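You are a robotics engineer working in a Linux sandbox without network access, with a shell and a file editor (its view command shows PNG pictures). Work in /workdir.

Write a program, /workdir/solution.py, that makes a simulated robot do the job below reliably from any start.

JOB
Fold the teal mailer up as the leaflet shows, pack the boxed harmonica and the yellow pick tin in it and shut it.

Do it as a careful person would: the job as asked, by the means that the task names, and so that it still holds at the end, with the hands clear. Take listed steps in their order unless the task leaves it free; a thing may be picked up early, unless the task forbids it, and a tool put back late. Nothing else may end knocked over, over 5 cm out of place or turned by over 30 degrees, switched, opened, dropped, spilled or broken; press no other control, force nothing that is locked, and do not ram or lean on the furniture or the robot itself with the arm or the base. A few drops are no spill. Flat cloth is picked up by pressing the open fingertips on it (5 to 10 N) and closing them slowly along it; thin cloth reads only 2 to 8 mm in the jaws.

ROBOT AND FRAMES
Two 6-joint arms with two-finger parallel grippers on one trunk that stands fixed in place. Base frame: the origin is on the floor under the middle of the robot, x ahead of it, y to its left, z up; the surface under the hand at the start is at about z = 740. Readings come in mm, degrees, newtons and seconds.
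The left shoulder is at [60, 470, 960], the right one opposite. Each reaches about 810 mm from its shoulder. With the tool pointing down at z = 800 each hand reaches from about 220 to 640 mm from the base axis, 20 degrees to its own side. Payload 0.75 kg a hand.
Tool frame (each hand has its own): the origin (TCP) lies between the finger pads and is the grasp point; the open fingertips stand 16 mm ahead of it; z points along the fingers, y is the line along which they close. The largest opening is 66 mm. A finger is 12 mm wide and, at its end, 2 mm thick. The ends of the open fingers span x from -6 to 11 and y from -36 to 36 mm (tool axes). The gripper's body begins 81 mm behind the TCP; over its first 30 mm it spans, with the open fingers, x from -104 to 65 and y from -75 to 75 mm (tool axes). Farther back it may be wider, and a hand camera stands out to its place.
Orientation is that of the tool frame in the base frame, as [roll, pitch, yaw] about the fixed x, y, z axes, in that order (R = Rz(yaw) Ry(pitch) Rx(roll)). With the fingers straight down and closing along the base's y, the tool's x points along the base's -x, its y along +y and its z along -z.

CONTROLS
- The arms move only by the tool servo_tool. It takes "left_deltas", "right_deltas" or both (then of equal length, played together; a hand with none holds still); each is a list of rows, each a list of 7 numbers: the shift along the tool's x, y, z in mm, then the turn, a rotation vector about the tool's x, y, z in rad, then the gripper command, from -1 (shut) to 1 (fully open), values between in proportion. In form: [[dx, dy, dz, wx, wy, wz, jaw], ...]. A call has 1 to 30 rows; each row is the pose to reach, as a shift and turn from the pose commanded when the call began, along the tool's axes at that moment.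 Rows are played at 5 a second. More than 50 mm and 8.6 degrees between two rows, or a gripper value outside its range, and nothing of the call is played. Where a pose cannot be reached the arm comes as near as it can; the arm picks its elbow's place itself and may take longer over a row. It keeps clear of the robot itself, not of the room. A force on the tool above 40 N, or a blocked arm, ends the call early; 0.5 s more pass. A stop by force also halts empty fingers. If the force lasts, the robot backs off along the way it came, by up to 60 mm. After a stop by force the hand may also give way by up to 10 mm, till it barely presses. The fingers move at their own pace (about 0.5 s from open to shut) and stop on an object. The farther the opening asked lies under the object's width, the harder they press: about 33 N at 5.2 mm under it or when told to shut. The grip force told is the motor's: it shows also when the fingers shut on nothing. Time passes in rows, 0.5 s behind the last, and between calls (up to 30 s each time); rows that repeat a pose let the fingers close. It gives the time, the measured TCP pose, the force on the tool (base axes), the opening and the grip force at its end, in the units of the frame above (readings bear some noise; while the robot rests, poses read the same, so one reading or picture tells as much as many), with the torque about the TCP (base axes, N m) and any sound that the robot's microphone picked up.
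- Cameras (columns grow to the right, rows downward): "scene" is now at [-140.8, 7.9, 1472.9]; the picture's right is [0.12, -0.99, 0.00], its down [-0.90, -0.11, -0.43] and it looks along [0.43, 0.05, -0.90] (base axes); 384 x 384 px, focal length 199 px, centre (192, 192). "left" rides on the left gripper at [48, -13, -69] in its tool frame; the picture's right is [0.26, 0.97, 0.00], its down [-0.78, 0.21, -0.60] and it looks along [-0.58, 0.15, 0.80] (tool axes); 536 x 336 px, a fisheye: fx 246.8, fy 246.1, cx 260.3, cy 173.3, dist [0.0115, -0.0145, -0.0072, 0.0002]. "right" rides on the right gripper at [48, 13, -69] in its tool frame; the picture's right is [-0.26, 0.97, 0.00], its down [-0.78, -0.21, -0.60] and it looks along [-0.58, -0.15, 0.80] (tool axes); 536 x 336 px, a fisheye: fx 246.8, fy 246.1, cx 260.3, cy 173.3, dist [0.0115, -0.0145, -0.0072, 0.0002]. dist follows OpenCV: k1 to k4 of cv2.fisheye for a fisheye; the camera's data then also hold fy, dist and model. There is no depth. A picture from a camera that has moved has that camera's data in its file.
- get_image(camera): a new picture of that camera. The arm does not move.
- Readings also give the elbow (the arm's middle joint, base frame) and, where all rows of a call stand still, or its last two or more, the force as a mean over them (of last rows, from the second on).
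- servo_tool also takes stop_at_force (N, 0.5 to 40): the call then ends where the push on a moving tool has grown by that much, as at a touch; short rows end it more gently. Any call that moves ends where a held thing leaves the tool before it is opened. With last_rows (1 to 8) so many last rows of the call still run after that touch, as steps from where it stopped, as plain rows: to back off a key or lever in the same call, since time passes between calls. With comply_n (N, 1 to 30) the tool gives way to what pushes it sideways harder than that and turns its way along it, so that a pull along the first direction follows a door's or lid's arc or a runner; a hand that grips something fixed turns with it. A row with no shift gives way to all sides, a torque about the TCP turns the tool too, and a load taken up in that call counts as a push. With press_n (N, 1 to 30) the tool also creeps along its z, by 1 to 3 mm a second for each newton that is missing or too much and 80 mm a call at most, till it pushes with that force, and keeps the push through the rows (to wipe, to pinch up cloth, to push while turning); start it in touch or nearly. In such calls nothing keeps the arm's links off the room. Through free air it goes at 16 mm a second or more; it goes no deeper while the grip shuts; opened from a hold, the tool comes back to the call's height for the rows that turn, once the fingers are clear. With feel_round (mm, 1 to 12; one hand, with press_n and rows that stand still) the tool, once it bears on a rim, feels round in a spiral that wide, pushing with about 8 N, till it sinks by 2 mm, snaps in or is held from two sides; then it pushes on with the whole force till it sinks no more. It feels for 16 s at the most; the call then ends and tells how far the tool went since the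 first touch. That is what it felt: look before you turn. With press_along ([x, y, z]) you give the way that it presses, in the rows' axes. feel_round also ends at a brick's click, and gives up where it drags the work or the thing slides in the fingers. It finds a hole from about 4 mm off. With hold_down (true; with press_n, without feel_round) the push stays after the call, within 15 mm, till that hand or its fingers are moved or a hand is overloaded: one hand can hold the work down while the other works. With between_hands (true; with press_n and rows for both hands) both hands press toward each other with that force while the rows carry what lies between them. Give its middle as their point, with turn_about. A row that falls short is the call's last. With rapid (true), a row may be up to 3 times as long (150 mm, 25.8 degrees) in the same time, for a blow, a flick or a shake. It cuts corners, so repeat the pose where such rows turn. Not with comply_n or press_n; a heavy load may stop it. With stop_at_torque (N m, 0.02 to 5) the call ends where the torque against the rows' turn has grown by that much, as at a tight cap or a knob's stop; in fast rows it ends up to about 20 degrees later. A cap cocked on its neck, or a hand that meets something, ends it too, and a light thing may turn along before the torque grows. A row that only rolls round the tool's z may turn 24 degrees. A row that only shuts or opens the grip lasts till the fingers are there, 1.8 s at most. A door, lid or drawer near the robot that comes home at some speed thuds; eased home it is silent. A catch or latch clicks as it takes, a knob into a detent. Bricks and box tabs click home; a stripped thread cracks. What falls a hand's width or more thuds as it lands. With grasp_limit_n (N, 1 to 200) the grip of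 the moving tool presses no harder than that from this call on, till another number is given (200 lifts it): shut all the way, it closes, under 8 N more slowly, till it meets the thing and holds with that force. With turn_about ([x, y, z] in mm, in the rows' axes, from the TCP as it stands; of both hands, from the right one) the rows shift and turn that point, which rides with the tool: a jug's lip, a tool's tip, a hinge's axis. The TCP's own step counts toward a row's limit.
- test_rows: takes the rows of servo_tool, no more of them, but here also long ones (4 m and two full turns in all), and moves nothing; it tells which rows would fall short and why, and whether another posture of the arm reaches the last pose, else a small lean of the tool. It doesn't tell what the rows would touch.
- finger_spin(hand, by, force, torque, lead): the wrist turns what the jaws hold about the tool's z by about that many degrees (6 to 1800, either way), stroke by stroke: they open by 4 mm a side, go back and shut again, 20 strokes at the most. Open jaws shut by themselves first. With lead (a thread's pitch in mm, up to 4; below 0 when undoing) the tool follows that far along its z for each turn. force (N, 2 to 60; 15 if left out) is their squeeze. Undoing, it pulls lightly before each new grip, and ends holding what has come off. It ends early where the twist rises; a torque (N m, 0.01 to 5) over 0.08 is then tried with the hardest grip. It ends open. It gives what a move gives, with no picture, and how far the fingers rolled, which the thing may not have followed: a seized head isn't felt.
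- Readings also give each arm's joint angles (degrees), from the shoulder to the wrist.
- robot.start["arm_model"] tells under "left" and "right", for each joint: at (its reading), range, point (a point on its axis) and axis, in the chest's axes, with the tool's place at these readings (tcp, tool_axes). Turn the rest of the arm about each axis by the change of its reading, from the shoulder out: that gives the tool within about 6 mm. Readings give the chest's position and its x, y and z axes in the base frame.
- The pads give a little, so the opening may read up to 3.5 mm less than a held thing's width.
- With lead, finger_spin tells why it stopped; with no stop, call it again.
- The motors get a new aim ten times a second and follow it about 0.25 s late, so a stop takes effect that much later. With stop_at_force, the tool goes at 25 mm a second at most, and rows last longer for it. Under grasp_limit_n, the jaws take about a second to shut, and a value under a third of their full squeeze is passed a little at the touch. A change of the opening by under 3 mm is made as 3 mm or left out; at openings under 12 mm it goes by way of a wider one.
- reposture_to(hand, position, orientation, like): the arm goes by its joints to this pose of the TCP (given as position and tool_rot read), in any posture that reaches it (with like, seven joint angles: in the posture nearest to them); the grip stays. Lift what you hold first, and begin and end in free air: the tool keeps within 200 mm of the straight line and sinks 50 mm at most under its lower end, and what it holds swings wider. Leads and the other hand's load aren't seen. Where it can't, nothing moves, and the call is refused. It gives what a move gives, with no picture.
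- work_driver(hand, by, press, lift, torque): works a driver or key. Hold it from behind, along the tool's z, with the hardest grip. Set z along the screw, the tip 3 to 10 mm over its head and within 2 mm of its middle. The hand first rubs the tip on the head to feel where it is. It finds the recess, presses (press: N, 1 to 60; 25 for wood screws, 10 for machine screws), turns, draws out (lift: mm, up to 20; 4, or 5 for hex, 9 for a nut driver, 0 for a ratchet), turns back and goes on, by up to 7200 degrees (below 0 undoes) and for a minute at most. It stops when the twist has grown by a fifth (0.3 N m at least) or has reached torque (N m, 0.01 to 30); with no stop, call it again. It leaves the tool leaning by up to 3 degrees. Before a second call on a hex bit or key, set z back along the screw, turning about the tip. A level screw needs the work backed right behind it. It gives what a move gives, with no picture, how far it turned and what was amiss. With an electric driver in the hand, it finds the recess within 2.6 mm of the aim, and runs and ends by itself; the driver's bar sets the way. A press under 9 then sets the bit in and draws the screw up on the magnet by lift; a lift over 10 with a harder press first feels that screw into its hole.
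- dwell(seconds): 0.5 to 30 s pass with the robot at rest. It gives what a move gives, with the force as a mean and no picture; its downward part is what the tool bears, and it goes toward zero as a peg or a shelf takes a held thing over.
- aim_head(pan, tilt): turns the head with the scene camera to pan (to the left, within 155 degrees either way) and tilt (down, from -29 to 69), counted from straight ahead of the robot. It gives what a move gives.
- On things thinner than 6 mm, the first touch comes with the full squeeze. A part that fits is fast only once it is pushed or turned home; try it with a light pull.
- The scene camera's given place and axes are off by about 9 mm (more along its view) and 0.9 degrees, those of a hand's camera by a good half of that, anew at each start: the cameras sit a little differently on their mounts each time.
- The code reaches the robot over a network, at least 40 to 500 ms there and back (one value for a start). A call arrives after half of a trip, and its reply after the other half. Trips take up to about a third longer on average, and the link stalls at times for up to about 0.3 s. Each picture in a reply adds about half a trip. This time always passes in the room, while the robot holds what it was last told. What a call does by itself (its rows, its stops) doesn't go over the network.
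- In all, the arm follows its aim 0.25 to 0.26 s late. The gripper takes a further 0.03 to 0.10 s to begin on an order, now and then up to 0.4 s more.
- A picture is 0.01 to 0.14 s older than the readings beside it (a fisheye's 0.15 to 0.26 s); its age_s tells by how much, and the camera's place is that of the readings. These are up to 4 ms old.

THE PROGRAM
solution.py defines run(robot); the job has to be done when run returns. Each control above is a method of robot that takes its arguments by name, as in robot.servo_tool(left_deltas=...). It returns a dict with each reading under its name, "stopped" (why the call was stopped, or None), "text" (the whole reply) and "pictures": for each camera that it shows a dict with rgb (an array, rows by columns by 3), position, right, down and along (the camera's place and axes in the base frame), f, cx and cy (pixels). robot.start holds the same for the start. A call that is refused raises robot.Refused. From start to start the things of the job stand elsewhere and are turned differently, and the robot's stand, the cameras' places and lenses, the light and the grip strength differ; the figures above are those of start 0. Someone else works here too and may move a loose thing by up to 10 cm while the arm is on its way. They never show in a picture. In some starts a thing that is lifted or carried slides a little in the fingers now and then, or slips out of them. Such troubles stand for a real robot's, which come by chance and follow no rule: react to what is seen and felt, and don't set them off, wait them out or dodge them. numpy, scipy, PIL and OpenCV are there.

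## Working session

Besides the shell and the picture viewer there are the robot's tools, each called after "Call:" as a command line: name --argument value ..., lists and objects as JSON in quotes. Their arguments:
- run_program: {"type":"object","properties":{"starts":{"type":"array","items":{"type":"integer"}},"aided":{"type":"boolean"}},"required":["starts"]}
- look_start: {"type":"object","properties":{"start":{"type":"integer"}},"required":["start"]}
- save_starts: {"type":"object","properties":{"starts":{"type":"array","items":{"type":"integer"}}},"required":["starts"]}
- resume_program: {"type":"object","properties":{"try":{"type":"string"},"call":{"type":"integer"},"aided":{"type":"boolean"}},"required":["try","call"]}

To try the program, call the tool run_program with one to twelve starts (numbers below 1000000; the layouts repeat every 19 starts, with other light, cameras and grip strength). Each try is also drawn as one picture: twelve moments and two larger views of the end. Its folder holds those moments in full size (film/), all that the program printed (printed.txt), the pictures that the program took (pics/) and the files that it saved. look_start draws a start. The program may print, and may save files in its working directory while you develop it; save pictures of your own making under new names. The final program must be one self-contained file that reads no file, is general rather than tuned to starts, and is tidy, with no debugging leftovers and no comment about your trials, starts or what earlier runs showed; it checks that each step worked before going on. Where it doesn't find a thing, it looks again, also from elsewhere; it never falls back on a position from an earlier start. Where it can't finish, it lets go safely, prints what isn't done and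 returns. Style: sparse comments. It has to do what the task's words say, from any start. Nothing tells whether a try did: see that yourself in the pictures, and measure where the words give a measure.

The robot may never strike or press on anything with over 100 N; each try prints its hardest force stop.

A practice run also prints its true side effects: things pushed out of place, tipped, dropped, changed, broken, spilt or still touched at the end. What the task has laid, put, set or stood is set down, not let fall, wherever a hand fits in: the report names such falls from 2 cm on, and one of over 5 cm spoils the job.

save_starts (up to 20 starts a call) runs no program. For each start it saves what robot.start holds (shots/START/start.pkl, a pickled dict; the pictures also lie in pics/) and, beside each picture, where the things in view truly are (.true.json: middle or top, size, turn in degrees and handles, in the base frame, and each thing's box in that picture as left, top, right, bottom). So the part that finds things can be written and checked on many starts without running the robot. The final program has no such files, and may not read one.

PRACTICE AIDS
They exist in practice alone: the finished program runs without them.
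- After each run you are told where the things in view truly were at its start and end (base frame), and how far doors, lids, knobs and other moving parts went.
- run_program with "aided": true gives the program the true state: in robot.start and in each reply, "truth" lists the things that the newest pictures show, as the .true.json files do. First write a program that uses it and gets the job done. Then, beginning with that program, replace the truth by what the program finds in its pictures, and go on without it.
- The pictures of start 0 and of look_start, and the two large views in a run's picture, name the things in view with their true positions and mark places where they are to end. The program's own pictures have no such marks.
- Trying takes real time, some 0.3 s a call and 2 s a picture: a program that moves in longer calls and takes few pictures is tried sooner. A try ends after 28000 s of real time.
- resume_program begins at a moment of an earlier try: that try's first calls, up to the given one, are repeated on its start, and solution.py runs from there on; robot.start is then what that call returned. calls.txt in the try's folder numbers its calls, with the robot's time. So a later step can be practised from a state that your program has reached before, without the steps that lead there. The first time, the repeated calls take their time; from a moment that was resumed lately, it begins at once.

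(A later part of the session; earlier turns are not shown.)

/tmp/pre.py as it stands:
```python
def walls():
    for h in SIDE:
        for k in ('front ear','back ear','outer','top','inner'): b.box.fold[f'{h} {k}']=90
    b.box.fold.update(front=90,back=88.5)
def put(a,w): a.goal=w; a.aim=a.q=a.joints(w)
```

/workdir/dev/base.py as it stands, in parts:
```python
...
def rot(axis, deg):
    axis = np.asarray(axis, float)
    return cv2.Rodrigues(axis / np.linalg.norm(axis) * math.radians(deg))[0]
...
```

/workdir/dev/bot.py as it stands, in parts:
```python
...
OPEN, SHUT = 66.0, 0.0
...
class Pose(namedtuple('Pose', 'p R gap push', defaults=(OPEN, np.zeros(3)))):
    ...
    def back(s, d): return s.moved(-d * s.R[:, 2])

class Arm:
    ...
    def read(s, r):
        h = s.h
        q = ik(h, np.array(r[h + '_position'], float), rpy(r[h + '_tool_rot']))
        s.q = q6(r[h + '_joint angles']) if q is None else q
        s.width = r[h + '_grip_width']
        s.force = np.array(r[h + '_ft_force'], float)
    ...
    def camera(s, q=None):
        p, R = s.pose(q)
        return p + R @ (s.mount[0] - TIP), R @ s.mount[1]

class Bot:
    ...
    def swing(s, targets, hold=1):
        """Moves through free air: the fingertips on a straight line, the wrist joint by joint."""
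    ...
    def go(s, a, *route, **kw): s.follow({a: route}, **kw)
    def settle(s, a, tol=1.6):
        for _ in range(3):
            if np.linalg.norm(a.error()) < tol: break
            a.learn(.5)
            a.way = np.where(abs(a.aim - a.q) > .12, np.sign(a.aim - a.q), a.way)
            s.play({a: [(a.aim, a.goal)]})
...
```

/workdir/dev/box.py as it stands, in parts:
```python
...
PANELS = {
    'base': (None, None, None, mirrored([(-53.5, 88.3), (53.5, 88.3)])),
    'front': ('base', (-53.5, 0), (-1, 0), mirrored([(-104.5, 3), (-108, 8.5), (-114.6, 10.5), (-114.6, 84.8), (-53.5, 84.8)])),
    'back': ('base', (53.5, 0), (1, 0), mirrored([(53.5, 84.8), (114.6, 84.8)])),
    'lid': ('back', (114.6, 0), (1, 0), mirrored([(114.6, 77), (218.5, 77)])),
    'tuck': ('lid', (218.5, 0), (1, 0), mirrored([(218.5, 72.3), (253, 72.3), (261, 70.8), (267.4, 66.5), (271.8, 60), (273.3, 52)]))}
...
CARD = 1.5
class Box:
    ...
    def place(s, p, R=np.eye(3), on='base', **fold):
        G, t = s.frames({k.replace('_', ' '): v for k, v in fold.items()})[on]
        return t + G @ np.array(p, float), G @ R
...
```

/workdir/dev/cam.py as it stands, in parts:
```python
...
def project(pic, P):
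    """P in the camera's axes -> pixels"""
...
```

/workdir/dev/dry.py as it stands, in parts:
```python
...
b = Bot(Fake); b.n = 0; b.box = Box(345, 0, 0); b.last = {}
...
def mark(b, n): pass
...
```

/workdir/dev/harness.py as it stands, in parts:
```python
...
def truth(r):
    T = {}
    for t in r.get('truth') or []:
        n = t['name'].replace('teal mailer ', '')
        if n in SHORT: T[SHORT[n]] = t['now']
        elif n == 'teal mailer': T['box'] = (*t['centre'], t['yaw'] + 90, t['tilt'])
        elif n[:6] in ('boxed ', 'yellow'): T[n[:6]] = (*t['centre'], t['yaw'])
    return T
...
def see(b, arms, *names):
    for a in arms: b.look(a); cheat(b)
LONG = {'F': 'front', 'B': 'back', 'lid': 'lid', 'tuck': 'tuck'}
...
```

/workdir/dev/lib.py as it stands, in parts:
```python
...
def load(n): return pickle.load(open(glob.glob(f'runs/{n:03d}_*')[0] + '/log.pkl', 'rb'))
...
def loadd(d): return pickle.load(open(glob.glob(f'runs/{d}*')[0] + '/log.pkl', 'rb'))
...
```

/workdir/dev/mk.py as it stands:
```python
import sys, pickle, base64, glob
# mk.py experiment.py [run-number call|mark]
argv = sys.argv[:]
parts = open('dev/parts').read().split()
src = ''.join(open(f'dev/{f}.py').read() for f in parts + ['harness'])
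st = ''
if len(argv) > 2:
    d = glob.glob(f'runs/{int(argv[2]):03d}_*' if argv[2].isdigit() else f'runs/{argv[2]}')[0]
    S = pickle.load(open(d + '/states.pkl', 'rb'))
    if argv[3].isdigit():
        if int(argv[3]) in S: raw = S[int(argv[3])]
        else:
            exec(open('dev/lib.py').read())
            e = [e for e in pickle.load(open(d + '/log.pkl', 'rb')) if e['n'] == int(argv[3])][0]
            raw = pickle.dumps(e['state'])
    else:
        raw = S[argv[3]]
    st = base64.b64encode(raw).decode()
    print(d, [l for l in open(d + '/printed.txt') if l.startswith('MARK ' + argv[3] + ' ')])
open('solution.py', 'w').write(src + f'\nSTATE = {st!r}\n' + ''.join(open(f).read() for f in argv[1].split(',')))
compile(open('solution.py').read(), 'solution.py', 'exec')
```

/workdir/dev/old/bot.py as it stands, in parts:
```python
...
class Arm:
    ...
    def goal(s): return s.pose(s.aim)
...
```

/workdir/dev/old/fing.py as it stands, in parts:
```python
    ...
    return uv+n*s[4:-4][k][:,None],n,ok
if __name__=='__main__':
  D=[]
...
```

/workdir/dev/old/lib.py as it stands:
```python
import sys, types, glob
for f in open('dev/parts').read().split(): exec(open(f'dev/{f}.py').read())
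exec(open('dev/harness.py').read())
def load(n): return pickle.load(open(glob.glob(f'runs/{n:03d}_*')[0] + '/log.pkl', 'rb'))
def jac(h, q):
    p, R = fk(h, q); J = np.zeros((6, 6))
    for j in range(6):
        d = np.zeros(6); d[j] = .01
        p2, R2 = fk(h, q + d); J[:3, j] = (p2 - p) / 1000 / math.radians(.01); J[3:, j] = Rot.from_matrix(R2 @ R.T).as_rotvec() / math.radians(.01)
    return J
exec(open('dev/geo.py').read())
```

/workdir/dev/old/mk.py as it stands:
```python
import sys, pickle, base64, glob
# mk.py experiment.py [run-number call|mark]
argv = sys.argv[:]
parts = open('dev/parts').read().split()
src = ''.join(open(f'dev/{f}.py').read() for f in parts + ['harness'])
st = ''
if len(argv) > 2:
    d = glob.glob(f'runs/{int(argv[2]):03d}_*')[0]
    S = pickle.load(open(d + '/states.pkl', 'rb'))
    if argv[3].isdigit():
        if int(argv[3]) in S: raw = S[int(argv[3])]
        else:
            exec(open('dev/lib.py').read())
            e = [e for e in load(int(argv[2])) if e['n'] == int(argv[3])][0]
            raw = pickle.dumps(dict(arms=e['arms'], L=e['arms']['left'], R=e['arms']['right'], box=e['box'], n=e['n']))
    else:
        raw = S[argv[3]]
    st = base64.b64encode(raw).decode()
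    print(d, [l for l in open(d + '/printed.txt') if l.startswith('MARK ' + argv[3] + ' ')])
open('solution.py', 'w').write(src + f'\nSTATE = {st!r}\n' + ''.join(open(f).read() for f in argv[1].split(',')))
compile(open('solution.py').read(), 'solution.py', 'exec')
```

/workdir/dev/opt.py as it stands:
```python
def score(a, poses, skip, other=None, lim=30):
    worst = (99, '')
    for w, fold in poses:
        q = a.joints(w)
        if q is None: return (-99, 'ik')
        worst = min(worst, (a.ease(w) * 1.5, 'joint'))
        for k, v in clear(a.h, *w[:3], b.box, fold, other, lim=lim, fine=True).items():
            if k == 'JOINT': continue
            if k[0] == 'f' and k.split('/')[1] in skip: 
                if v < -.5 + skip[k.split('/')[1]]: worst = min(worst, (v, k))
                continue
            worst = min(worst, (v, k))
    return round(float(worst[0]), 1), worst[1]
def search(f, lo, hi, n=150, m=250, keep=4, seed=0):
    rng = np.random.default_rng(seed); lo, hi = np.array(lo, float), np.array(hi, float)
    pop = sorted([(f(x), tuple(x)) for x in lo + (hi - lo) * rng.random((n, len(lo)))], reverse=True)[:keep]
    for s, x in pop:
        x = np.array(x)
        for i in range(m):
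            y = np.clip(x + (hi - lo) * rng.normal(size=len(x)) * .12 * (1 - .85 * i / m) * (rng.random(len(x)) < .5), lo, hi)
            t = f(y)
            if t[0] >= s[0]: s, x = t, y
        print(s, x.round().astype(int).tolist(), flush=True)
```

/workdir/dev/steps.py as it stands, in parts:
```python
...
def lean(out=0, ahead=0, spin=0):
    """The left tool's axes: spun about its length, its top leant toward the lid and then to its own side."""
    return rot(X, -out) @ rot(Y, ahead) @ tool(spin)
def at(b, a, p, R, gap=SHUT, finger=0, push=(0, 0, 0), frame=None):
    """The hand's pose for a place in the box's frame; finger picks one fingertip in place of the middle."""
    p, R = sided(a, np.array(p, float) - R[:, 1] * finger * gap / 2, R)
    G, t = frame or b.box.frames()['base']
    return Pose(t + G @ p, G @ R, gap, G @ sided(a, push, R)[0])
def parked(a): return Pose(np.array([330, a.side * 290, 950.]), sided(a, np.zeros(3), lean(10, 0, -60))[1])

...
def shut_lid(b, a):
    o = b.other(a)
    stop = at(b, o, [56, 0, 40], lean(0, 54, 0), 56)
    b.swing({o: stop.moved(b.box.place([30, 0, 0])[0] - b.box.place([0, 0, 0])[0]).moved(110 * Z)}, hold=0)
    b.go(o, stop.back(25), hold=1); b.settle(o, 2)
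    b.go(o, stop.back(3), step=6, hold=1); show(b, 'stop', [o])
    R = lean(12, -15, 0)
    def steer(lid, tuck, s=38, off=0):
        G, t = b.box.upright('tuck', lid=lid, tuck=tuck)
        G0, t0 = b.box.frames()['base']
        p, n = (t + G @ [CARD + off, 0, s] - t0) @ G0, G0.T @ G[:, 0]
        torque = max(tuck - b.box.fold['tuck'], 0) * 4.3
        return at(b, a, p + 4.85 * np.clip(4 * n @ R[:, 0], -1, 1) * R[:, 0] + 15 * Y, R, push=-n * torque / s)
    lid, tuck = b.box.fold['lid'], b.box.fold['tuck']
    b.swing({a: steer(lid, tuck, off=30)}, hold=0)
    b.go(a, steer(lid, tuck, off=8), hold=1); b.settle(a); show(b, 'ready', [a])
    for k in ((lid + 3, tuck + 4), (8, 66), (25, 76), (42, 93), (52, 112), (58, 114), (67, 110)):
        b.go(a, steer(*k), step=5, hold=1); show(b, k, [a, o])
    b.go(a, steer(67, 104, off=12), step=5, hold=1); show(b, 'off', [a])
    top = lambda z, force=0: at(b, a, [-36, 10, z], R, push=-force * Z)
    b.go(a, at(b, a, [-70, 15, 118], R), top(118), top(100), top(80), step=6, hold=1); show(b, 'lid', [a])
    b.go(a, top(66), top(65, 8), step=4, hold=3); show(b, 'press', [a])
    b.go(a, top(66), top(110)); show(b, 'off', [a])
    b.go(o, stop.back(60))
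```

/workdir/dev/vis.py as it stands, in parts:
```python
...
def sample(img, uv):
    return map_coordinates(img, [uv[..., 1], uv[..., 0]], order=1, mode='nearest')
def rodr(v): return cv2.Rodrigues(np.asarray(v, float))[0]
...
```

```bash
cd /workdir; python3 - <<'E'
s=open('dev/steps.py').read()
i=s.index("    R = lean(12, -15, 0)\n    def steer")
s=s[:i]+'''    mark(b, 'stop')
    R = lean(10, -10, -90)
    def steer(lid, tuck, s=24, off=0, push=(0, 0, 0)):
        """The front fingertip on the tuck flap and the rear one, where it can reach, on the lid."""
        along, across = rot(Y, -lid) @ Z, rot(Y, -lid - tuck) @ Z
        corner = np.array([53.5, 12, 62.6]) + 103.9 * along
        front = corner + s * across + (CARD + off) * np.cross(Y, across)
        gap = (corner + CARD * np.cross(Y, along) - front) @ np.cross(Y, along) / (R[:, 1] @ np.cross(Y, along))
        return at(b, a, front, R, np.clip(gap, 24, OPEN), -1, push)
    lid, tuck = b.box.fold['lid'], b.box.fold['tuck']
    b.swing({a: steer(lid, tuck).back(50)}, hold=0)
    b.go(a, steer(lid, tuck).back(10), hold=1); b.settle(a); show(b, 'ready', [a])
    for k in ((lid + 3, tuck + 4), (8, 66), (22, 78), (35, 94), (41, 101), (46, 108), (50, 112), (54, 115), (60, 114), (68, 110)):
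        b.go(a, steer(*k, push=np.interp(k[0], [0, 50], [0, 1]) * np.array([1.5, 0, -2.5])), step=5, hold=1); show(b, k, [a, o])
    def press(lid, u, gap=OPEN, force=2):
        along = rot(Y, -lid) @ Z
        return at(b, a, np.array([53.5, 12, 62.6]) + (103.9 - u) * along + CARD * np.cross(Y, along), R, gap, 1, [0, 0, -force])
    for k in ((70, 40), (76, 36), (82, 32), (88, 28), (91, 28, OPEN, 8)):
        b.go(a, press(*k), step=5, hold=1); show(b, k, [a, o])
    b.go(a, press(88, 28, force=0), press(88, 28, force=0).back(70)); show(b, 'off', [a])
    b.go(o, stop.back(60))
'''
open('dev/steps.py','w').write(s)
E
cat > /tmp/d1.py <<'E'
exec(open("/tmp/pre.py").read()); walls()
b.box.at=np.array([314.,-21,-32]); b.box.fold.update(lid=-9,tuck=58); b.box.fold['left wing']=95; b.box.fold['right wing']=95
def show(b,tag='',*a,**k): print(tag, round(b.L.goal.gap), (b.L.goal.p-b.box.place([0,0,0])[0])@b.box.place([0,0,0])[1])
shut_lid(b,b.L)
E
python3 dev/dry.py "$(cat /tmp/d1.py)" 2>&1 | grep -v '^  --'
cat > dev/e2.py <<'E'
def park(b): b.swing({a: parked(a) for a in b.arms.values()})
def main(b):
    shut_lid(b, b.L); park(b); show(b, all=True)
E
python3 dev/mk.py dev/e2.py 52 tin
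```

```text
stop 66 [-151.24  272.22  210.  ]
ready 24 [ 62.71  14.07 193.85]
(-6, 62) 24 [ 57.12  12.36 182.65]
(8, 66) 24 [ 28.2   12.36 175.6 ]
(22, 78) 25 [  3.11  12.38 158.4 ]
(35, 94) 28 [-11.79  12.43 136.19]
(41, 101) 30 [-16.03  12.45 125.56]
(46, 108) 31 [-17.99  12.46 116.49]
12 shut_lid l 3 {'l:rail/tuck': 8}
(50, 112) 32 [-19.26  12.48 109.74]
13 shut_lid l 3 {'l:rail/tuck': 2}
(54, 115) 33 [-20.21  12.5  103.25]
14 shut_lid l 3 {'l:rail/tuck': -3}
(60, 114) 38 [-22.    12.57  94.05]
15 shut_lid l 4 {'l:rail/tuck': -2}
(68, 110) 47 [-22.24  12.7   81.57]
16 shut_lid l 5 {'l:rail/tuck': 3}
(70, 40) 66 [-38.53  11.    80.22]
(76, 36) 66 [-44.52  11.    74.84]
(82, 32) 66 [-49.99  11.    68.45]
(88, 28) 66 [-54.8  11.   61.1]
(91, 28, 66.0, 8) 66 [-54.91  11.    57.13]
off 66 [-66.96  22.98 128.99]
runs/052_start4 ['MARK tin 420\n']
```

Call:
resume_program --try "052_start4" --call 420 --aided true

```text
start 4: the program ran to its end; ended at 1064 s after 29 calls; force stops 0; side effects: none; picture: runs/053_start4/film.png
truly, at the start (base frame, mm): teal mailer middle [334.0, 8.0, 741.0], turned -81.0 degrees; boxed harmonica middle [427.0, 414.0, 750.0], turned -150.0 degrees; teal mailer inside top [338.0, 9.0, 743.0], turned -81.0 degrees; yellow pick tin middle [335.0, -280.0, 748.0], turned -90.0 degrees; teal mailer right front ear middle [269.0, -111.0, 741.0], turned to -0.0 degrees (shut 90.0, open 0.0); teal mailer left inner wall middle [306.0, 192.0, 741.0], turned to 0.0 degrees (shut 90.0, open 0.0); teal mailer left wall top middle [311.0, 160.0, 741.0], turned to 0.0 degrees (shut 90.0, open 0.0); teal mailer front wall middle [252.0, -4.0, 741.0], turned to 0.0 degrees (shut 90.0, open 0.0); teal mailer right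 outer wall middle [352.0, -109.0, 741.0], turned to -0.0 degrees (shut 90.0, open 0.0); teal mailer left back ear middle [399.0, 128.0, 741.0], turned to 0.0 degrees (shut 90.0, open 0.0); teal mailer left outer wall middle [316.0, 126.0, 741.0], turned to -0.0 degrees (shut 90.0, open 0.0); teal mailer right wall top middle [358.0, -143.0, 741.0], turned to 0.0 degrees (shut 90.0, open 0.0); teal mailer right inner wall middle [363.0, -176.0, 741.0], turned to 0.0 degrees (shut 90.0, open 0.0); teal mailer left lid wing middle [484.0, 132.0, 741.0], turned to 0.0 degrees (shut 90.0, open 0.0); teal mailer right back ear middle [432.0, -86.0, 741.0], turned to 0.0 degrees (shut 90.0, open 0.0); teal mailer left front ear middle [236.0, 103.0, 741.0], turned to -0.0 degrees (shut 90.0, open 0.0)
truly, at the end (base frame, mm): teal mailer middle [300.0, -15.0, 741.0], turned -120.0 degrees; teal mailer inside top [303.0, -17.0, 743.0], turned -120.0 degrees; teal mailer right wall top middle [257.0, -88.0, 803.0], turned to 80.7 degrees (shut 90.0, open 0.0); teal mailer left wall top middle [343.0, 59.0, 803.0], turned to 89.5 degrees (shut 90.0, open 0.0); teal mailer right outer wall middle [255.0, -91.0, 772.0], turned to 89.6 degrees (shut 90.0, open 0.0); teal mailer right inner wall middle [259.0, -85.0, 774.0], turned to 98.5 degrees (shut 90.0, open 0.0); teal mailer left outer wall middle [344.0, 62.0, 772.0], turned to 89.5 degrees (shut 90.0, open 0.0); teal mailer left lid wing middle [339.0, 50.0, 778.0], turned to 95.2 degrees (shut 90.0, open 0.0); teal mailer right front ear middle [231.0, -73.0, 771.0], turned to 89.5 degrees (shut 90.0, open 0.0); teal mailer back wall middle [345.0, -41.0, 772.0], turned to 91.1 degrees (shut 90.0, open 0.0); teal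 mailer lid middle [300.0, -15.0, 800.0], turned to 91.5 degrees (shut 90.0, open 0.0); orange t-shirt middle [556.0, -435.0, 776.0], its own corners (two of the hem, then the upper outer ends) [[560.0, -514.0, 745.0], [552.0, -442.0, 745.0], [654.0, -386.0, 745.0], [479.0, -490.0, 745.0]], the middle of its top edge [579.0, -351.0, 749.0], 20% lying open; shirt basket middle [565.0, -438.0, 785.0], turned 0.0 degrees; teal mailer front wall middle [253.0, 13.0, 772.0], turned to 89.3 degrees (shut 90.0, open 0.0); teal mailer tuck flap middle [256.0, 11.0, 771.0], turned to 88.1 degrees (shut 90.0, open 0.0)
truly, parts that move: teal mailer right front ear turns from 90 (shut) to 0 (open) degrees: -0 at the start, -0 to 89.5 on the way, 89.5 at the end; teal mailer left inner wall turns from 90 (shut) to 0 (open) degrees: 0 at the start, 0 to 90 on the way, 89.9 at the end; teal mailer left wall top turns from 90 (shut) to 0 (open) degrees: 0 at the start, 0 to 90.7 on the way, 89.5 at the end; teal mailer front wall turns from 90 (shut) to 0 (open) degrees: 0 at the start, 0 to 89.8 on the way, 89.3 at the end; teal mailer right outer wall turns from 90 (shut) to 0 (open) degrees: -0 at the start, -0 to 89.6 on the way, 89.6 at the end; teal mailer left back ear turns from 90 (shut) to 0 (open) degrees: 0 at the start, 0 to 0 on the way, 0 at the end; teal mailer left outer wall turns from 90 (shut) to 0 (open) degrees: -0 at the start, -0 to 90.1 on the way, 89.5 at the end; teal mailer right wall top turns from 90 (shut) to 0 (open) degrees: 0 at the start, 0 to 80.7 on the way, 80.7 at the end
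426 stop r:61,4,45 e3,4,3 w55.7 B=89.7 F=89.6 Li=89.8 Lo=89.5 Lt=89.5 Lw=95.3 Ri=98.6 Ro=89.6 Rt=80.7 Rw=95.0 box=313/-20/0/-33/0 boxed =334/-40/753/-122 lid=-8.5 tuck=57.3 yellow=296/-13/751/-91
MARK stop 426
431 ready l:62,14,194 e0,0,0 w23.8 boxed =333/-40/753/-122
432 (-5.5, 61.3) l:57,14,186 e1,2,4 w23.5 r:60,4,46 e2,4,4 w55.7 lid=-5.2 tuck=58.7
433 (8, 66) l:30,14,180 e2,2,4 w23.5 r:60,4,46 e1,4,5 w55.7 B=91.0 lid=6.4 tuck=62.1
434 (22, 78) l:6,14,164 e3,2,5 w23.5 r:60,4,46 e1,4,5 w55.7 lid=18.4 tuck=75.8
435 (35, 94) l:-9,14,142 e3,2,6 w26.6 r:60,4,47 e1,4,5 w55.7 lid=30.5 tuck=95.4
436 (41, 101) l:-16,14,126 e0,2,1 w30.0 r:60,4,47 e1,4,5 w55.7 boxed =333/-40/753/-123 lid=39.7 tuck=104.0 yellow=296/-13/751/-92
437 (46, 108) l:-19,14,117 e-1,2,1 w30.2 r:60,4,47 e1,4,6 w55.7 boxed =334/-40/753/-122 lid=45.0 tuck=109.6 yellow=296/-13/751/-91
438 (50, 112) l:-20,14,111 e0,2,1 w30.5 r:60,4,47 e1,4,6 w55.7 lid=48.5 tuck=113.6
439 (54, 115) l:-20,14,105 e1,1,1 w32.8 r:60,4,48 e2,4,6 w55.7 lid=51.8 tuck=117.8
440 (60, 114) l:-23,14,95 e-1,1,1 w36.7 r:60,4,48 e2,4,6 w55.7 box=313/-21/0/-33/0 lid=59.4 tuck=115.9 yellow=296/-14/751/-91
441 (68, 110) l:-23,13,82 e-1,0,1 w47.3 r:61,4,48 e2,4,6 w55.7 Rfe=89.5 boxed =334/-41/753/-122 lid=67.6 tuck=106.2 yellow=297/-14/751/-91
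442 (70, 40) l:-35,15,82 e3,4,2 w65.8 r:60,4,48 e2,4,6 w55.7 box=308/-16/0/-31/0 boxed =329/-35/753/-121 lid=64.7 tuck=104.8 yellow=291/-9/751/-90
443 (76, 36) l:-39,15,80 e6,4,5 w65.8 r:60,4,48 e1,4,7 w55.7 box=307/-15/0/-31/0 boxed =328/-34/753/-121 lid=66.6 yellow=290/-8/751/-90
444 (82, 32) l:-44,15,74 e6,4,5 w65.8 r:60,4,49 e1,4,7 w55.7 box=304/-13/0/-31/0 boxed =326/-33/753/-120 lid=73.4 tuck=102.1 yellow=288/-7/751/-89
445 (88, 28) l:-51,15,62 e4,4,1 w66.1 r:59,4,49 e1,4,7 w55.7 box=302/-10/0/-30/0 boxed =324/-31/753/-120 lid=85.8 tuck=93.6 yellow=285/-5/751/-89
446 (91, 28, 66.0, 8) l:-52,15,57 e3,4,0 w65.5 r:59,5,49 e1,5,7 w55.7 box=301/-10/0/-30/0 boxed =323/-30/753/-120 lid=91.5 tuck=88.1 yellow=285/-4/751/-89
447 off l:-66,26,131 e1,3,2 w65.5 
449  B=91.1 Li=89.9 Lo=89.5 Lt=89.5 Lw=95.2 Rfe=89.5 Ri=98.5 Ro=89.6 Rt=80.7 Rw=94.9 box=301/-10/0/-30/0 boxed =323/-30/753/-120 lid=91.5 yellow=285/-4/751/-89
```

View /workdir/runs/053_start4/film.png

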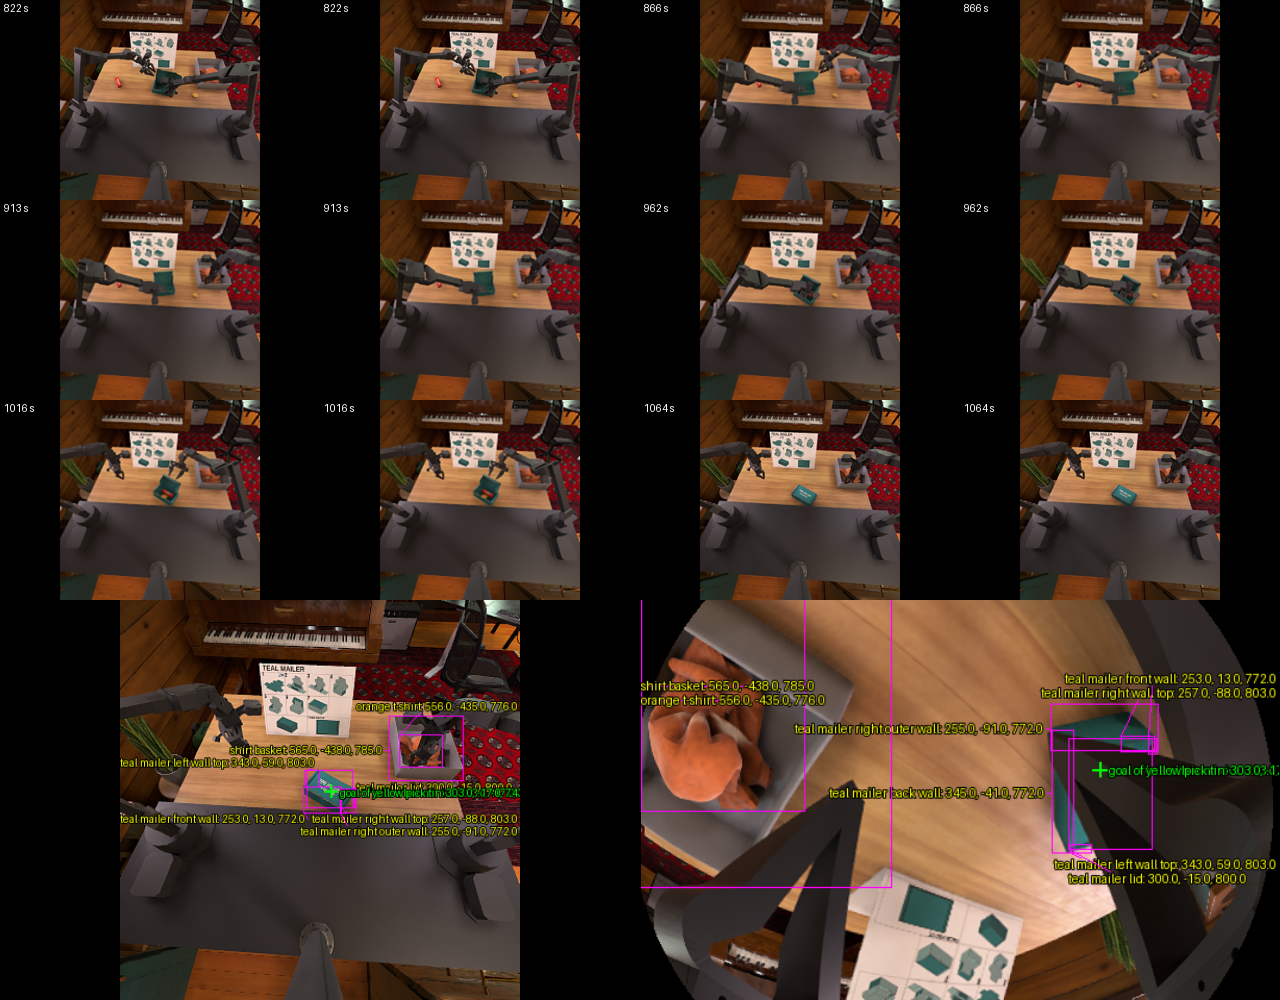

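```bash
cd /workdir; cat > dev/mkset.py <<'E'
exec(open('dev/lib.py').read())
S = []
for d in sys.argv[1:]:
    L = loadd(d); fold = None
    for e in L:
        r, st = e['r'], e['state']
        if 'box' not in st: continue
        if fold is None: fold, at_ = dict(st['box'].fold), st['box'].at.copy()
        T = truth(r)
        for k, v in T.items():
            if k in LONG: fold[LONG[k]] = v
        if 'box' in T: at_ = np.array([*(np.array(T['box'][:2]) + st.get('gauge', 0)), T['box'][3]])
        if e['name'] == 'get_image' and e['kw']['camera'] != 'scene':
            h = e['kw']['camera']; pic = r['pictures'][h]; a = st['arms'][h]; o = st['arms']['left' if h == 'right' else 'right']
            S.append(dict(id=f"{d}:{e['n']}{h[0]}", pic=pic, cam=a.camera(pic['q']), at=at_.copy(), fold=dict(fold), seen=[LONG[k] for k in T if k in LONG], a=a, o=o, T=T))
pickle.dump(S, open('v/set.pkl', 'wb')); print(len(S), [s['id'] for s in S])
E
python3 dev/mkset.py 048_start2 048_start3 048_start10 047 050 051 052
python3 - <<'E'
exec(open('dev/lib.py').read())
S=pickle.load(open('v/set.pkl','rb'))
I=[s for s in S if s['id'].startswith(('048_start10','052'))]
ims=[]
for s in I[2::2][:9]:
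    im=s['pic']['rgb'][...,::-1].copy(); cv2.putText(im,s['id'],(5,15),0,.5,(255,255,255)); ims.append(im)
while len(ims)%3: ims.append(0*ims[0])
cv2.imwrite('v/a.png',np.vstack([np.hstack(ims[i:i+3]) for i in range(0,len(ims),3)]))
E
```

```text
37 ['048_start2:34l', '048_start2:35r', '048_start2:52l', '048_start2:76r', '048_start2:82r', '048_start2:109l', '048_start2:133l', '048_start2:146r', '048_start2:170r', '048_start2:210r', '048_start2:258l', '048_start3:34l', '048_start3:35r', '048_start3:56r', '048_start10:34l', '048_start10:35r', '048_start10:53l', '048_start10:75r', '048_start10:80r', '048_start10:107l', '048_start10:131l', '048_start10:143r', '048_start10:167r', '048_start10:206r', '048_start10:252l', '047:283l', '050:299l', '050:317l', '050:333l', '051:317l', '051:327l', '051:340l', '052:357r', '052:367r', '052:385l', '052:402l', '052:419r']
```

View /workdir/v/a.png

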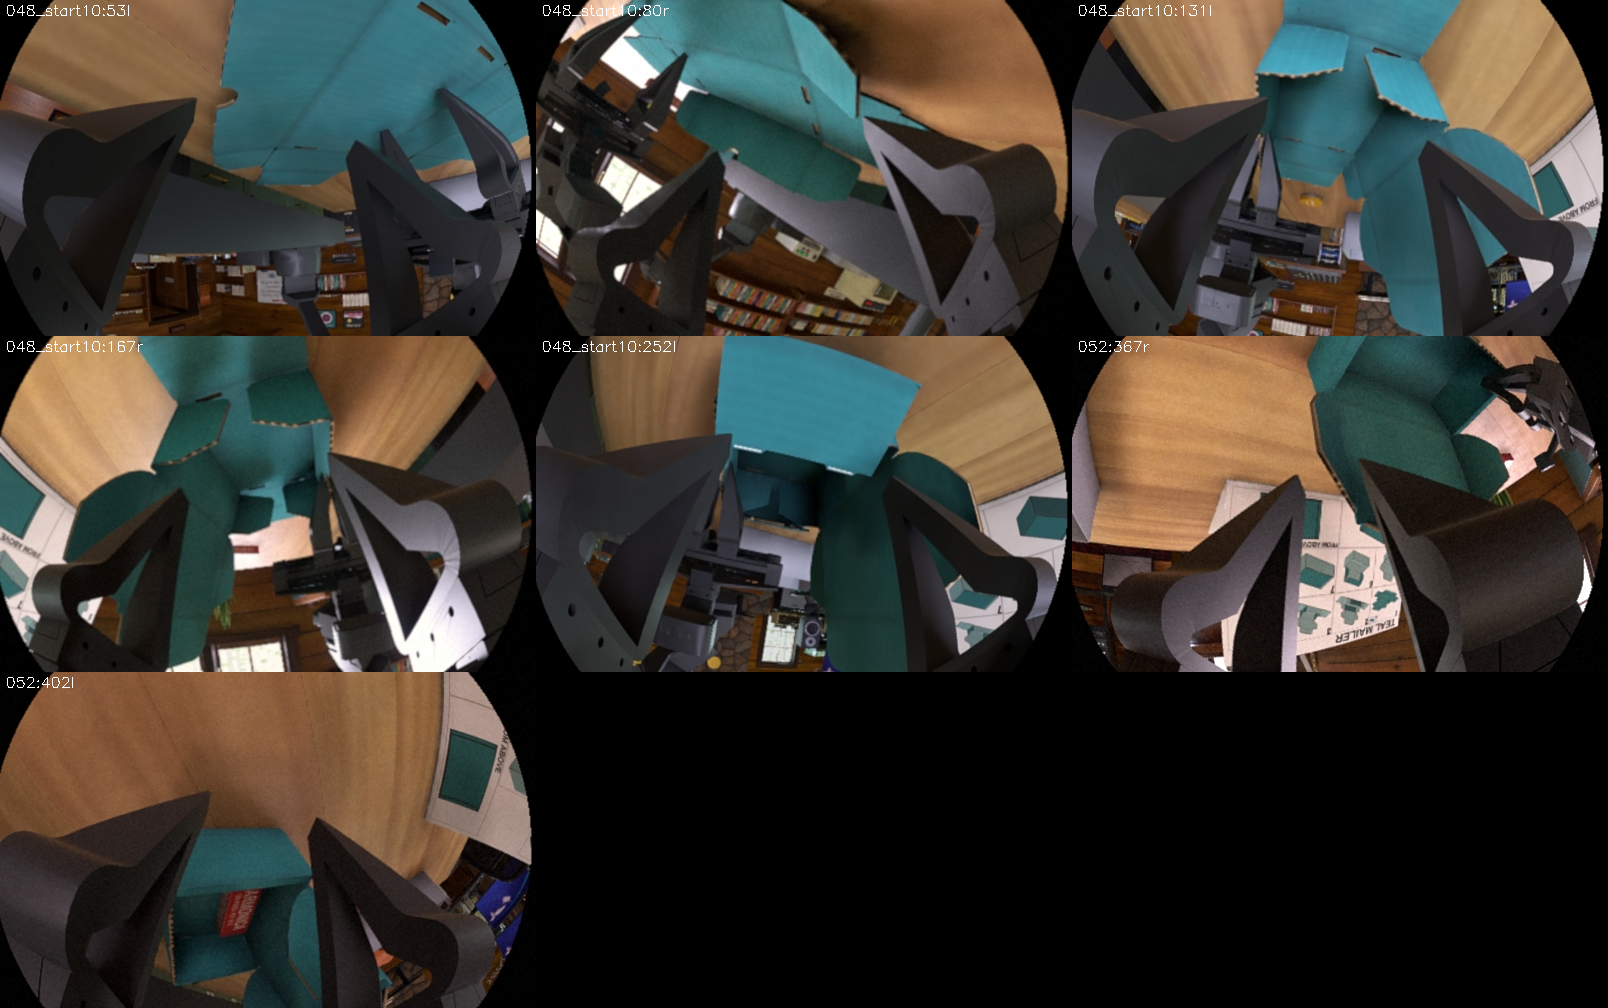

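```bash
cd /workdir; cat > dev/see.py <<'E'

NAMES = list(PANELS)
LABEL = np.full((500, 500), -1, np.int16)
for k, name in enumerate(NAMES):
    cv2.fillPoly(LABEL, [np.round((np.array(PANELS[name][3])[:, ::-1] + [250, 170]) * 8).astype(np.int32)], k, shift=3)
def label(P):
    i = np.clip(P[..., :2] + [170.5, 250.5], 0, 499).astype(int)
    return LABEL[i[..., 0], i[..., 1]]
def card_edges():
    """Points along the panels' outlines: panel, place, tangent and whether the card is cut there."""
    rows = []
    for k, name in enumerate(NAMES):
        line = np.array(PANELS[name][3], float)
        if cv2.contourArea(line.astype(np.float32), True) < 0: line = line[::-1]
        for p, q in zip(line, np.roll(line, -1, 0)):
            length = np.linalg.norm(q - p)
            n = round(length / 5)
            rows += [[k, *(p + (q - p) * (i + .5) / n), CARD, *(q - p) / length, 0] for i in range(n)]
    rows = np.array(rows)
    return rows[:, 0].astype(int), rows[:, 1:4], rows[:, 4:], label(rows[:, 1:4] + 1.5 * np.cross(rows[:, 4:], Z)) < 0
EDGE_PANEL, EDGE_POINT, EDGE_WAY, EDGE_CUT = card_edges()
def stacked(frames): return [np.array(v) for v in zip(*frames.values())]
def turned(G, P): return np.einsum('nij,nj->ni', G, P)
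def depth(G, t, c, D):
    """How many of their own lengths the rays D go from c before they meet card."""
    o, d = np.einsum('ki,kij->kj', c - t, G)[:, None], D @ G
    u = (CARD - o[..., 2]) / (d[..., 2] + 1e-9)
    return np.where((u > 0) & (label(o + u[..., None] * d) == np.arange(len(G))[:, None]), u, np.inf).min(0)

class View:
    """A picture, the camera's place, and where the picture is teal."""
    def __init__(s, pic, c, R):
        s.pic, s.c, s.R = pic, c, R
        s.rgb = cv2.GaussianBlur(pic['rgb'].astype(np.float32), (0, 0), .7)
        s.chroma = (s.rgb[..., 1] + s.rgb[..., 2]) / 2 - s.rgb[..., 0]
        s.teal = s.chroma / (s.rgb.sum(2) + 40)
        grey = ((abs(s.teal - .01) < .07) & (s.rgb.max(2) < 190)).astype(np.uint8)
        s.known = 1 - cv2.dilate(cv2.erode(grey, np.ones((6, 6))), np.ones((11, 11))).astype(np.float32)
        s.known[[0, -1]] = s.known[:, [0, -1]] = 0
    def pixels(s, P, x=np.zeros(6)): return project(s.pic, (P - s.c - x[:3]) @ rodr(x[3:] / 200) @ s.R if False else (P - s.c - x[:3]) @ (rodr(x[3:] / 200) @ s.R))
    def expect(s, G, t, x=np.zeros(6)):
        """The edge points at which teal should end, as panel, place on the blank, pixel and outward normal."""
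        Gk, tk = G[EDGE_PANEL], t[EDGE_PANEL]
        P = EDGE_POINT + np.outer(np.sign(((s.c - tk) * Gk[..., 2]).sum(1) - CARD), CARD * Z)
        D, T = turned(Gk, P) + tk - s.c, turned(Gk, EDGE_WAY)
        out, far = np.cross(T, Gk[..., 2]), np.linalg.norm(D, axis=1)
        side = np.cross(T, D)
        side *= (np.sign((side * out).sum(1)) * far / s.pic['f'] / (np.linalg.norm(side, axis=1) + 1e-9))[:, None]
        cut = EDGE_CUT & (-(D * out).sum(1) / far * 2 * CARD * s.pic['f'] / far > 1.5)
        shown = (depth(G, t, s.c, D) > 1 - 3 / far) & np.isfinite(depth(G, t, s.c, D - 5 * side))
        beyond = depth(G, t, s.c, D + 4 * side)
        k = shown & (np.isinf(beyond) | cut & (beyond > 1)) & (D @ s.R[:, 2] > .4 * far)
        uv = s.pixels(s.c + D[k], x)
        n = s.pixels(s.c + D[k] + side[k], x) - uv
        return EDGE_PANEL[k], P[k], uv, n / np.linalg.norm(n, axis=1)[:, None]
    def match(s, uv, n, reach):
        """For each pixel, how far along its normal teal ends, whether it does, and whether the place is in sight."""
        steps = np.arange(-reach - 3, reach + 3.1, .5)
        S = uv[:, None] + n[:, None] * steps[:, None]
        teal, chroma, known = (sample(img, S) for img in (s.teal, s.chroma, s.known))
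        cut = lambda v, d: v[:, 6 + d:len(steps) - 6 + d]
        inside, outside = cut(teal, -5), np.minimum(cut(teal, 2), cut(teal, 4))
        drop = (cut(chroma, -2) - cut(chroma, 2)) * ((inside > .1) & (outside < inside - .1) & (outside < .1) & (cut(known, 0) > .5))
        best = (drop * (1 - .6 * (steps[6:-6] / reach) ** 2)).argmax(1)
        return steps[6:-6][best], drop.max(1) > 3, known[:, len(steps) // 2] > .5

def family(name): return [name] + [n for child in NAMES if PANELS[child][0] == name for n in family(child)]
def slide(box, views, skip, far):
    """Tries the box at many places round its own and keeps the one at which its outline fits best."""
    G, t = stacked(box.frames())
    steps = np.linspace(-far, far, 2 * round(far / 4) + 1)
    grid = np.stack(np.meshgrid(steps, steps, np.linspace(-.35 * far, .35 * far, 2 * round(far / 8) + 1)), -1).reshape(-1, 3)
    score, turn = np.zeros(len(grid)), Rot.from_euler('z', grid[:, 2:], degrees=True).as_matrix()
    for v in views:
        k, P, uv, n = v.expect(G, t)
        use = np.flatnonzero(~np.isin(k, [NAMES.index(name) for name in skip]))[::2]
        Q = turned(G[k], P)[use] + t[k][use] - t[0]
        uv = v.pixels(np.einsum('gij,nj->gni', turn, Q) + t[0] + grid[:, None] * [1, 1, 0])
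        sure = cv2.GaussianBlur(np.clip((v.teal - .08) / .05, -1, 1) * v.known, (0, 0), 2)
        score += (sample(sure, uv - 5 * n[use]) - sample(sure, uv + 5 * n[use])).sum(1)
    box.at = box.at + grid[np.argmax(score - .05 * np.linalg.norm(grid, axis=1))]
def sweep(box, views, name, skip, angles):
    """Tries a panel at many angles and keeps the one at which most of its edges are found."""
    mine = [NAMES.index(n) for n in family(name) if n not in skip]
    def score(angle):
        total = -.02 * abs(angle - box.fold[name])
        for v in views:
            k, P, uv, n = v.expect(*stacked(box.frames({name: angle})))
            off, found, known = v.match(uv[np.isin(k, mine)], n[np.isin(k, mine)], 5)
            total += (known * (found * (1.5 - abs(off) / 10) - .5)).sum()
        return total
    box.fold[name] = max(angles, key=score)
def refine(box, views, free):
    """Fits place and angles to the edges; gives for each panel the edge points found and those in sight."""
    x = x0 = np.r_[box.at, list(box.fold.values()), np.zeros(6 * len(views))]
    spread = np.r_[15, 15, 10, [20 if name in free else 1.5 for name in box.fold], np.ones(6 * len(views))]
    cams = lambda x: x[len(NAMES) + 2:].reshape(-1, 6)
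    frames = lambda x: stacked(box.frames(dict(zip(box.fold, x[3:])), x[:3]))
    for reach in (9, 6, 4, 3):
        G, t = frames(x)
        E = [v.expect(G, t, e) for v, e in zip(views, cams(x))]
        off, found, known = np.hstack([v.match(uv, n, reach) for v, (_, _, uv, n) in zip(views, E)])
        def moved(x):
            G, t = frames(x)
            return np.concatenate([((v.pixels(turned(G[k], P) + t[k], e) - uv) * n).sum(1) for v, e, (k, P, uv, n) in zip(views, cams(x), E)])
        J = np.array([moved(x + .1 * e) for e in np.eye(len(x))]).T * 10
        step = np.zeros(len(x))
        for _ in range(6):
            weight = found / (1 + ((J @ step - off) / (reach / 3)) ** 2) / 2
            step = np.linalg.solve((J.T * weight) @ J + np.diag(spread ** -2.), (J.T * weight) @ off + (x0 - x) / spread ** 2)
        x = x + step
    box.at, box.fold = x[:3], dict(zip(box.fold, x[3:]))
    panel, good = np.concatenate([e[0] for e in E]), found * (abs(J @ step - off) < 1.6)
    return {name: (good[panel == k].sum(), known[panel == k].sum()) for k, name in enumerate(NAMES)}
def fit_box(box, views, free, far=16):
    """free: for each panel whose angle is open, the least and the most that it can be."""
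    if far: slide(box, views, [n for name in free for n in family(name)], far)
    for i, (name, (low, high)) in enumerate(free.items()):
        sweep(box, views, name, [n for later in list(free)[i + 1:] for n in family(later)], np.arange(low, high + 1, 3.))
    return refine(box, views, free)
E
python3 - <<'E'
s=open('/workdir/dev/see.py').read()
s=s.replace("return project(s.pic, (P - s.c - x[:3]) @ rodr(x[3:] / 200) @ s.R if False else (P - s.c - x[:3]) @ (rodr(x[3:] / 200) @ s.R))","return project(s.pic, (P - s.c - x[:3]) @ (rodr(x[3:] / 200) @ s.R))")
open('/workdir/dev/see.py','w').write(s)
E
echo "base cam vis bot box see cal steps" > dev/parts
cat > dev/tsee.py <<'E'
exec(open('dev/lib.py').read())
import time
def overlay(v, box, tag=''):
    im = v.pic['rgb'][..., ::-1].copy(); im[v.known < .5] = im[v.known < .5] * .6 + [40, 0, 40]
    k, P, uv, n = v.expect(*stacked(box.frames())); off, found, known = v.match(uv, n, 3)
    for p, f, kn in zip(uv, found, known): cv2.circle(im, tuple(np.round(p).astype(int).tolist()), 1, (0, 255, 0) if f else (0, 0, 255) if kn else (200, 200, 200), -1)
    cv2.putText(im, tag, (5, 15), 0, .5, (255, 255, 255)); return im
def sheet(ims, out='v/a.png', cols=3):
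    while len(ims) % cols: ims.append(0 * ims[0])
    cv2.imwrite(out, np.vstack([np.hstack(ims[i:i + cols]) for i in range(0, len(ims), cols)]))
SN = {v: k for k, v in LONG.items()}
if __name__ == '__main__':
    S = pickle.load(open('v/set.pkl', 'rb')); rng = np.random.default_rng(0); ims = []
    for s in S:
        v = View(s['pic'], *s['cam']); box = Box(*s['at']); box.fold.update(s['fold'])
        box.at = box.at + rng.uniform(-1, 1, 3) * [10, 10, 4]
        t = time.time(); q = fit_box(box, [v], {})
        g, n = np.sum(list(q.values()), 0)
        print(s['id'], (box.at - s['at']).round(1), int(g), int(n), {SN[k]: round(box.fold[k] - s['fold'][k]) for k in box.fold if abs(box.fold[k] - s['fold'][k]) > 2}, round(time.time() - t, 1))
        ims.append(overlay(v, box, s['id']))
    sheet(ims[16:25])
E
python3 dev/tsee.py
```

```text
048_start2:34l [ 4.8 -2.5  0.3] 161 182 {} 0.1
048_start2:35r [ 4.3 -1.9  0.1] 195 216 {} 0.1
048_start2:52l [ 0.7 -3.5  0.5] 121 138 {} 0.1
048_start2:76r [ 1.9  1.7 -0.3] 128 149 {} 0.1
048_start2:82r [ 1.2  1.7 -0.1] 133 151 {} 0.1
048_start2:109l [ 1.3  1.9 -0.5] 179 204 {} 0.1
048_start2:133l [3.2 1.5 0.2] 202 232 {} 0.1
048_start2:146r [-0.3  0.3  0.8] 165 210 {} 0.1
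048_start2:170r [1.1 0.  0.8] 182 197 {} 0.1
048_start2:210r [ 1.5 -1.6  0.1] 115 197 {'B': -12, 'lid': -6} 0.1
048_start2:258l [-10.   -2.5   5.7] 90 127 {'F': 2, 'B': -5, 'Rfe': 3, 'Ro': -2} 0.1
048_start3:34l [ 7.2 -2.5 -0.1] 266 271 {} 0.1
048_start3:35r [ 6.9 -3.7 -0.2] 199 233 {} 0.1
048_start3:56r [0.5 0.4 0. ] 118 131 {} 0.1
048_start10:34l [ 3.6 -1.4 -0.6] 254 256 {} 0.1
048_start10:35r [ 2.4 -1.3 -0.4] 236 258 {} 0.1
048_start10:53l [ 0.4 -1.8 -0.3] 124 133 {} 0.1
048_start10:75r [ 0.9 -0.7 -0.4] 124 147 {} 0.1
048_start10:80r [ 1.3 -1.5 -0.4] 121 140 {} 0.1
048_start10:107l [ 0.6  0.6 -0.1] 148 154 {} 0.1
048_start10:131l [ 0.6  0.8 -0. ] 184 205 {} 0.1
048_start10:143r [ 1.  -1.3 -0.1] 133 158 {} 0.1
048_start10:167r [ 0.7 -1.8 -0.4] 195 216 {} 0.1
048_start10:206r [ 1.2  0.  -0.4] 138 182 {} 0.1
048_start10:252l [-0.5  0.1 -0.2] 61 95 {} 0.1
047:283l [-0.2  1.2 -0. ] 113 156 {} 0.1
050:299l [ 0.1  1.  -0. ] 191 244 {'Ro': -2} 0.1
050:317l [0.7 2.3 0.4] 156 234 {'lid': 2} 0.1
050:333l [-1.2  2.1  0.1] 154 208 {} 0.1
051:317l [0.7 1.3 0.6] 147 236 {} 0.1
051:327l [0.7 1.4 0.6] 102 160 {'Ro': -2} 0.1
051:340l [0.6 2.8 0.9] 145 256 {'lid': 3, 'Lo': 2} 0.1
052:357r [ 1.2 -1.5 -0. ] 187 254 {'Lo': -2} 0.1
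052:367r [ 0.6 -1.   0.2] 120 178 {'Lo': -2} 0.1
052:385l [1.9 2.1 0.5] 127 162 {} 0.1
052:402l [ 5.4 -4.3  1.3] 115 181 {'F': -2, 'Lo': 2} 0.1
052:419r [-1.4 -1.  -0.7] 113 156 {'Ro': 2} 0.1
```

```bash
cd /workdir; sed -i 's/sheet(ims\[16:25\])/sheet([ims[i] for i in (16,18,23,24,26,31,33,35,36)])/' dev/tsee.py; python3 dev/tsee.py >/dev/null
```

```text
(no output)
```

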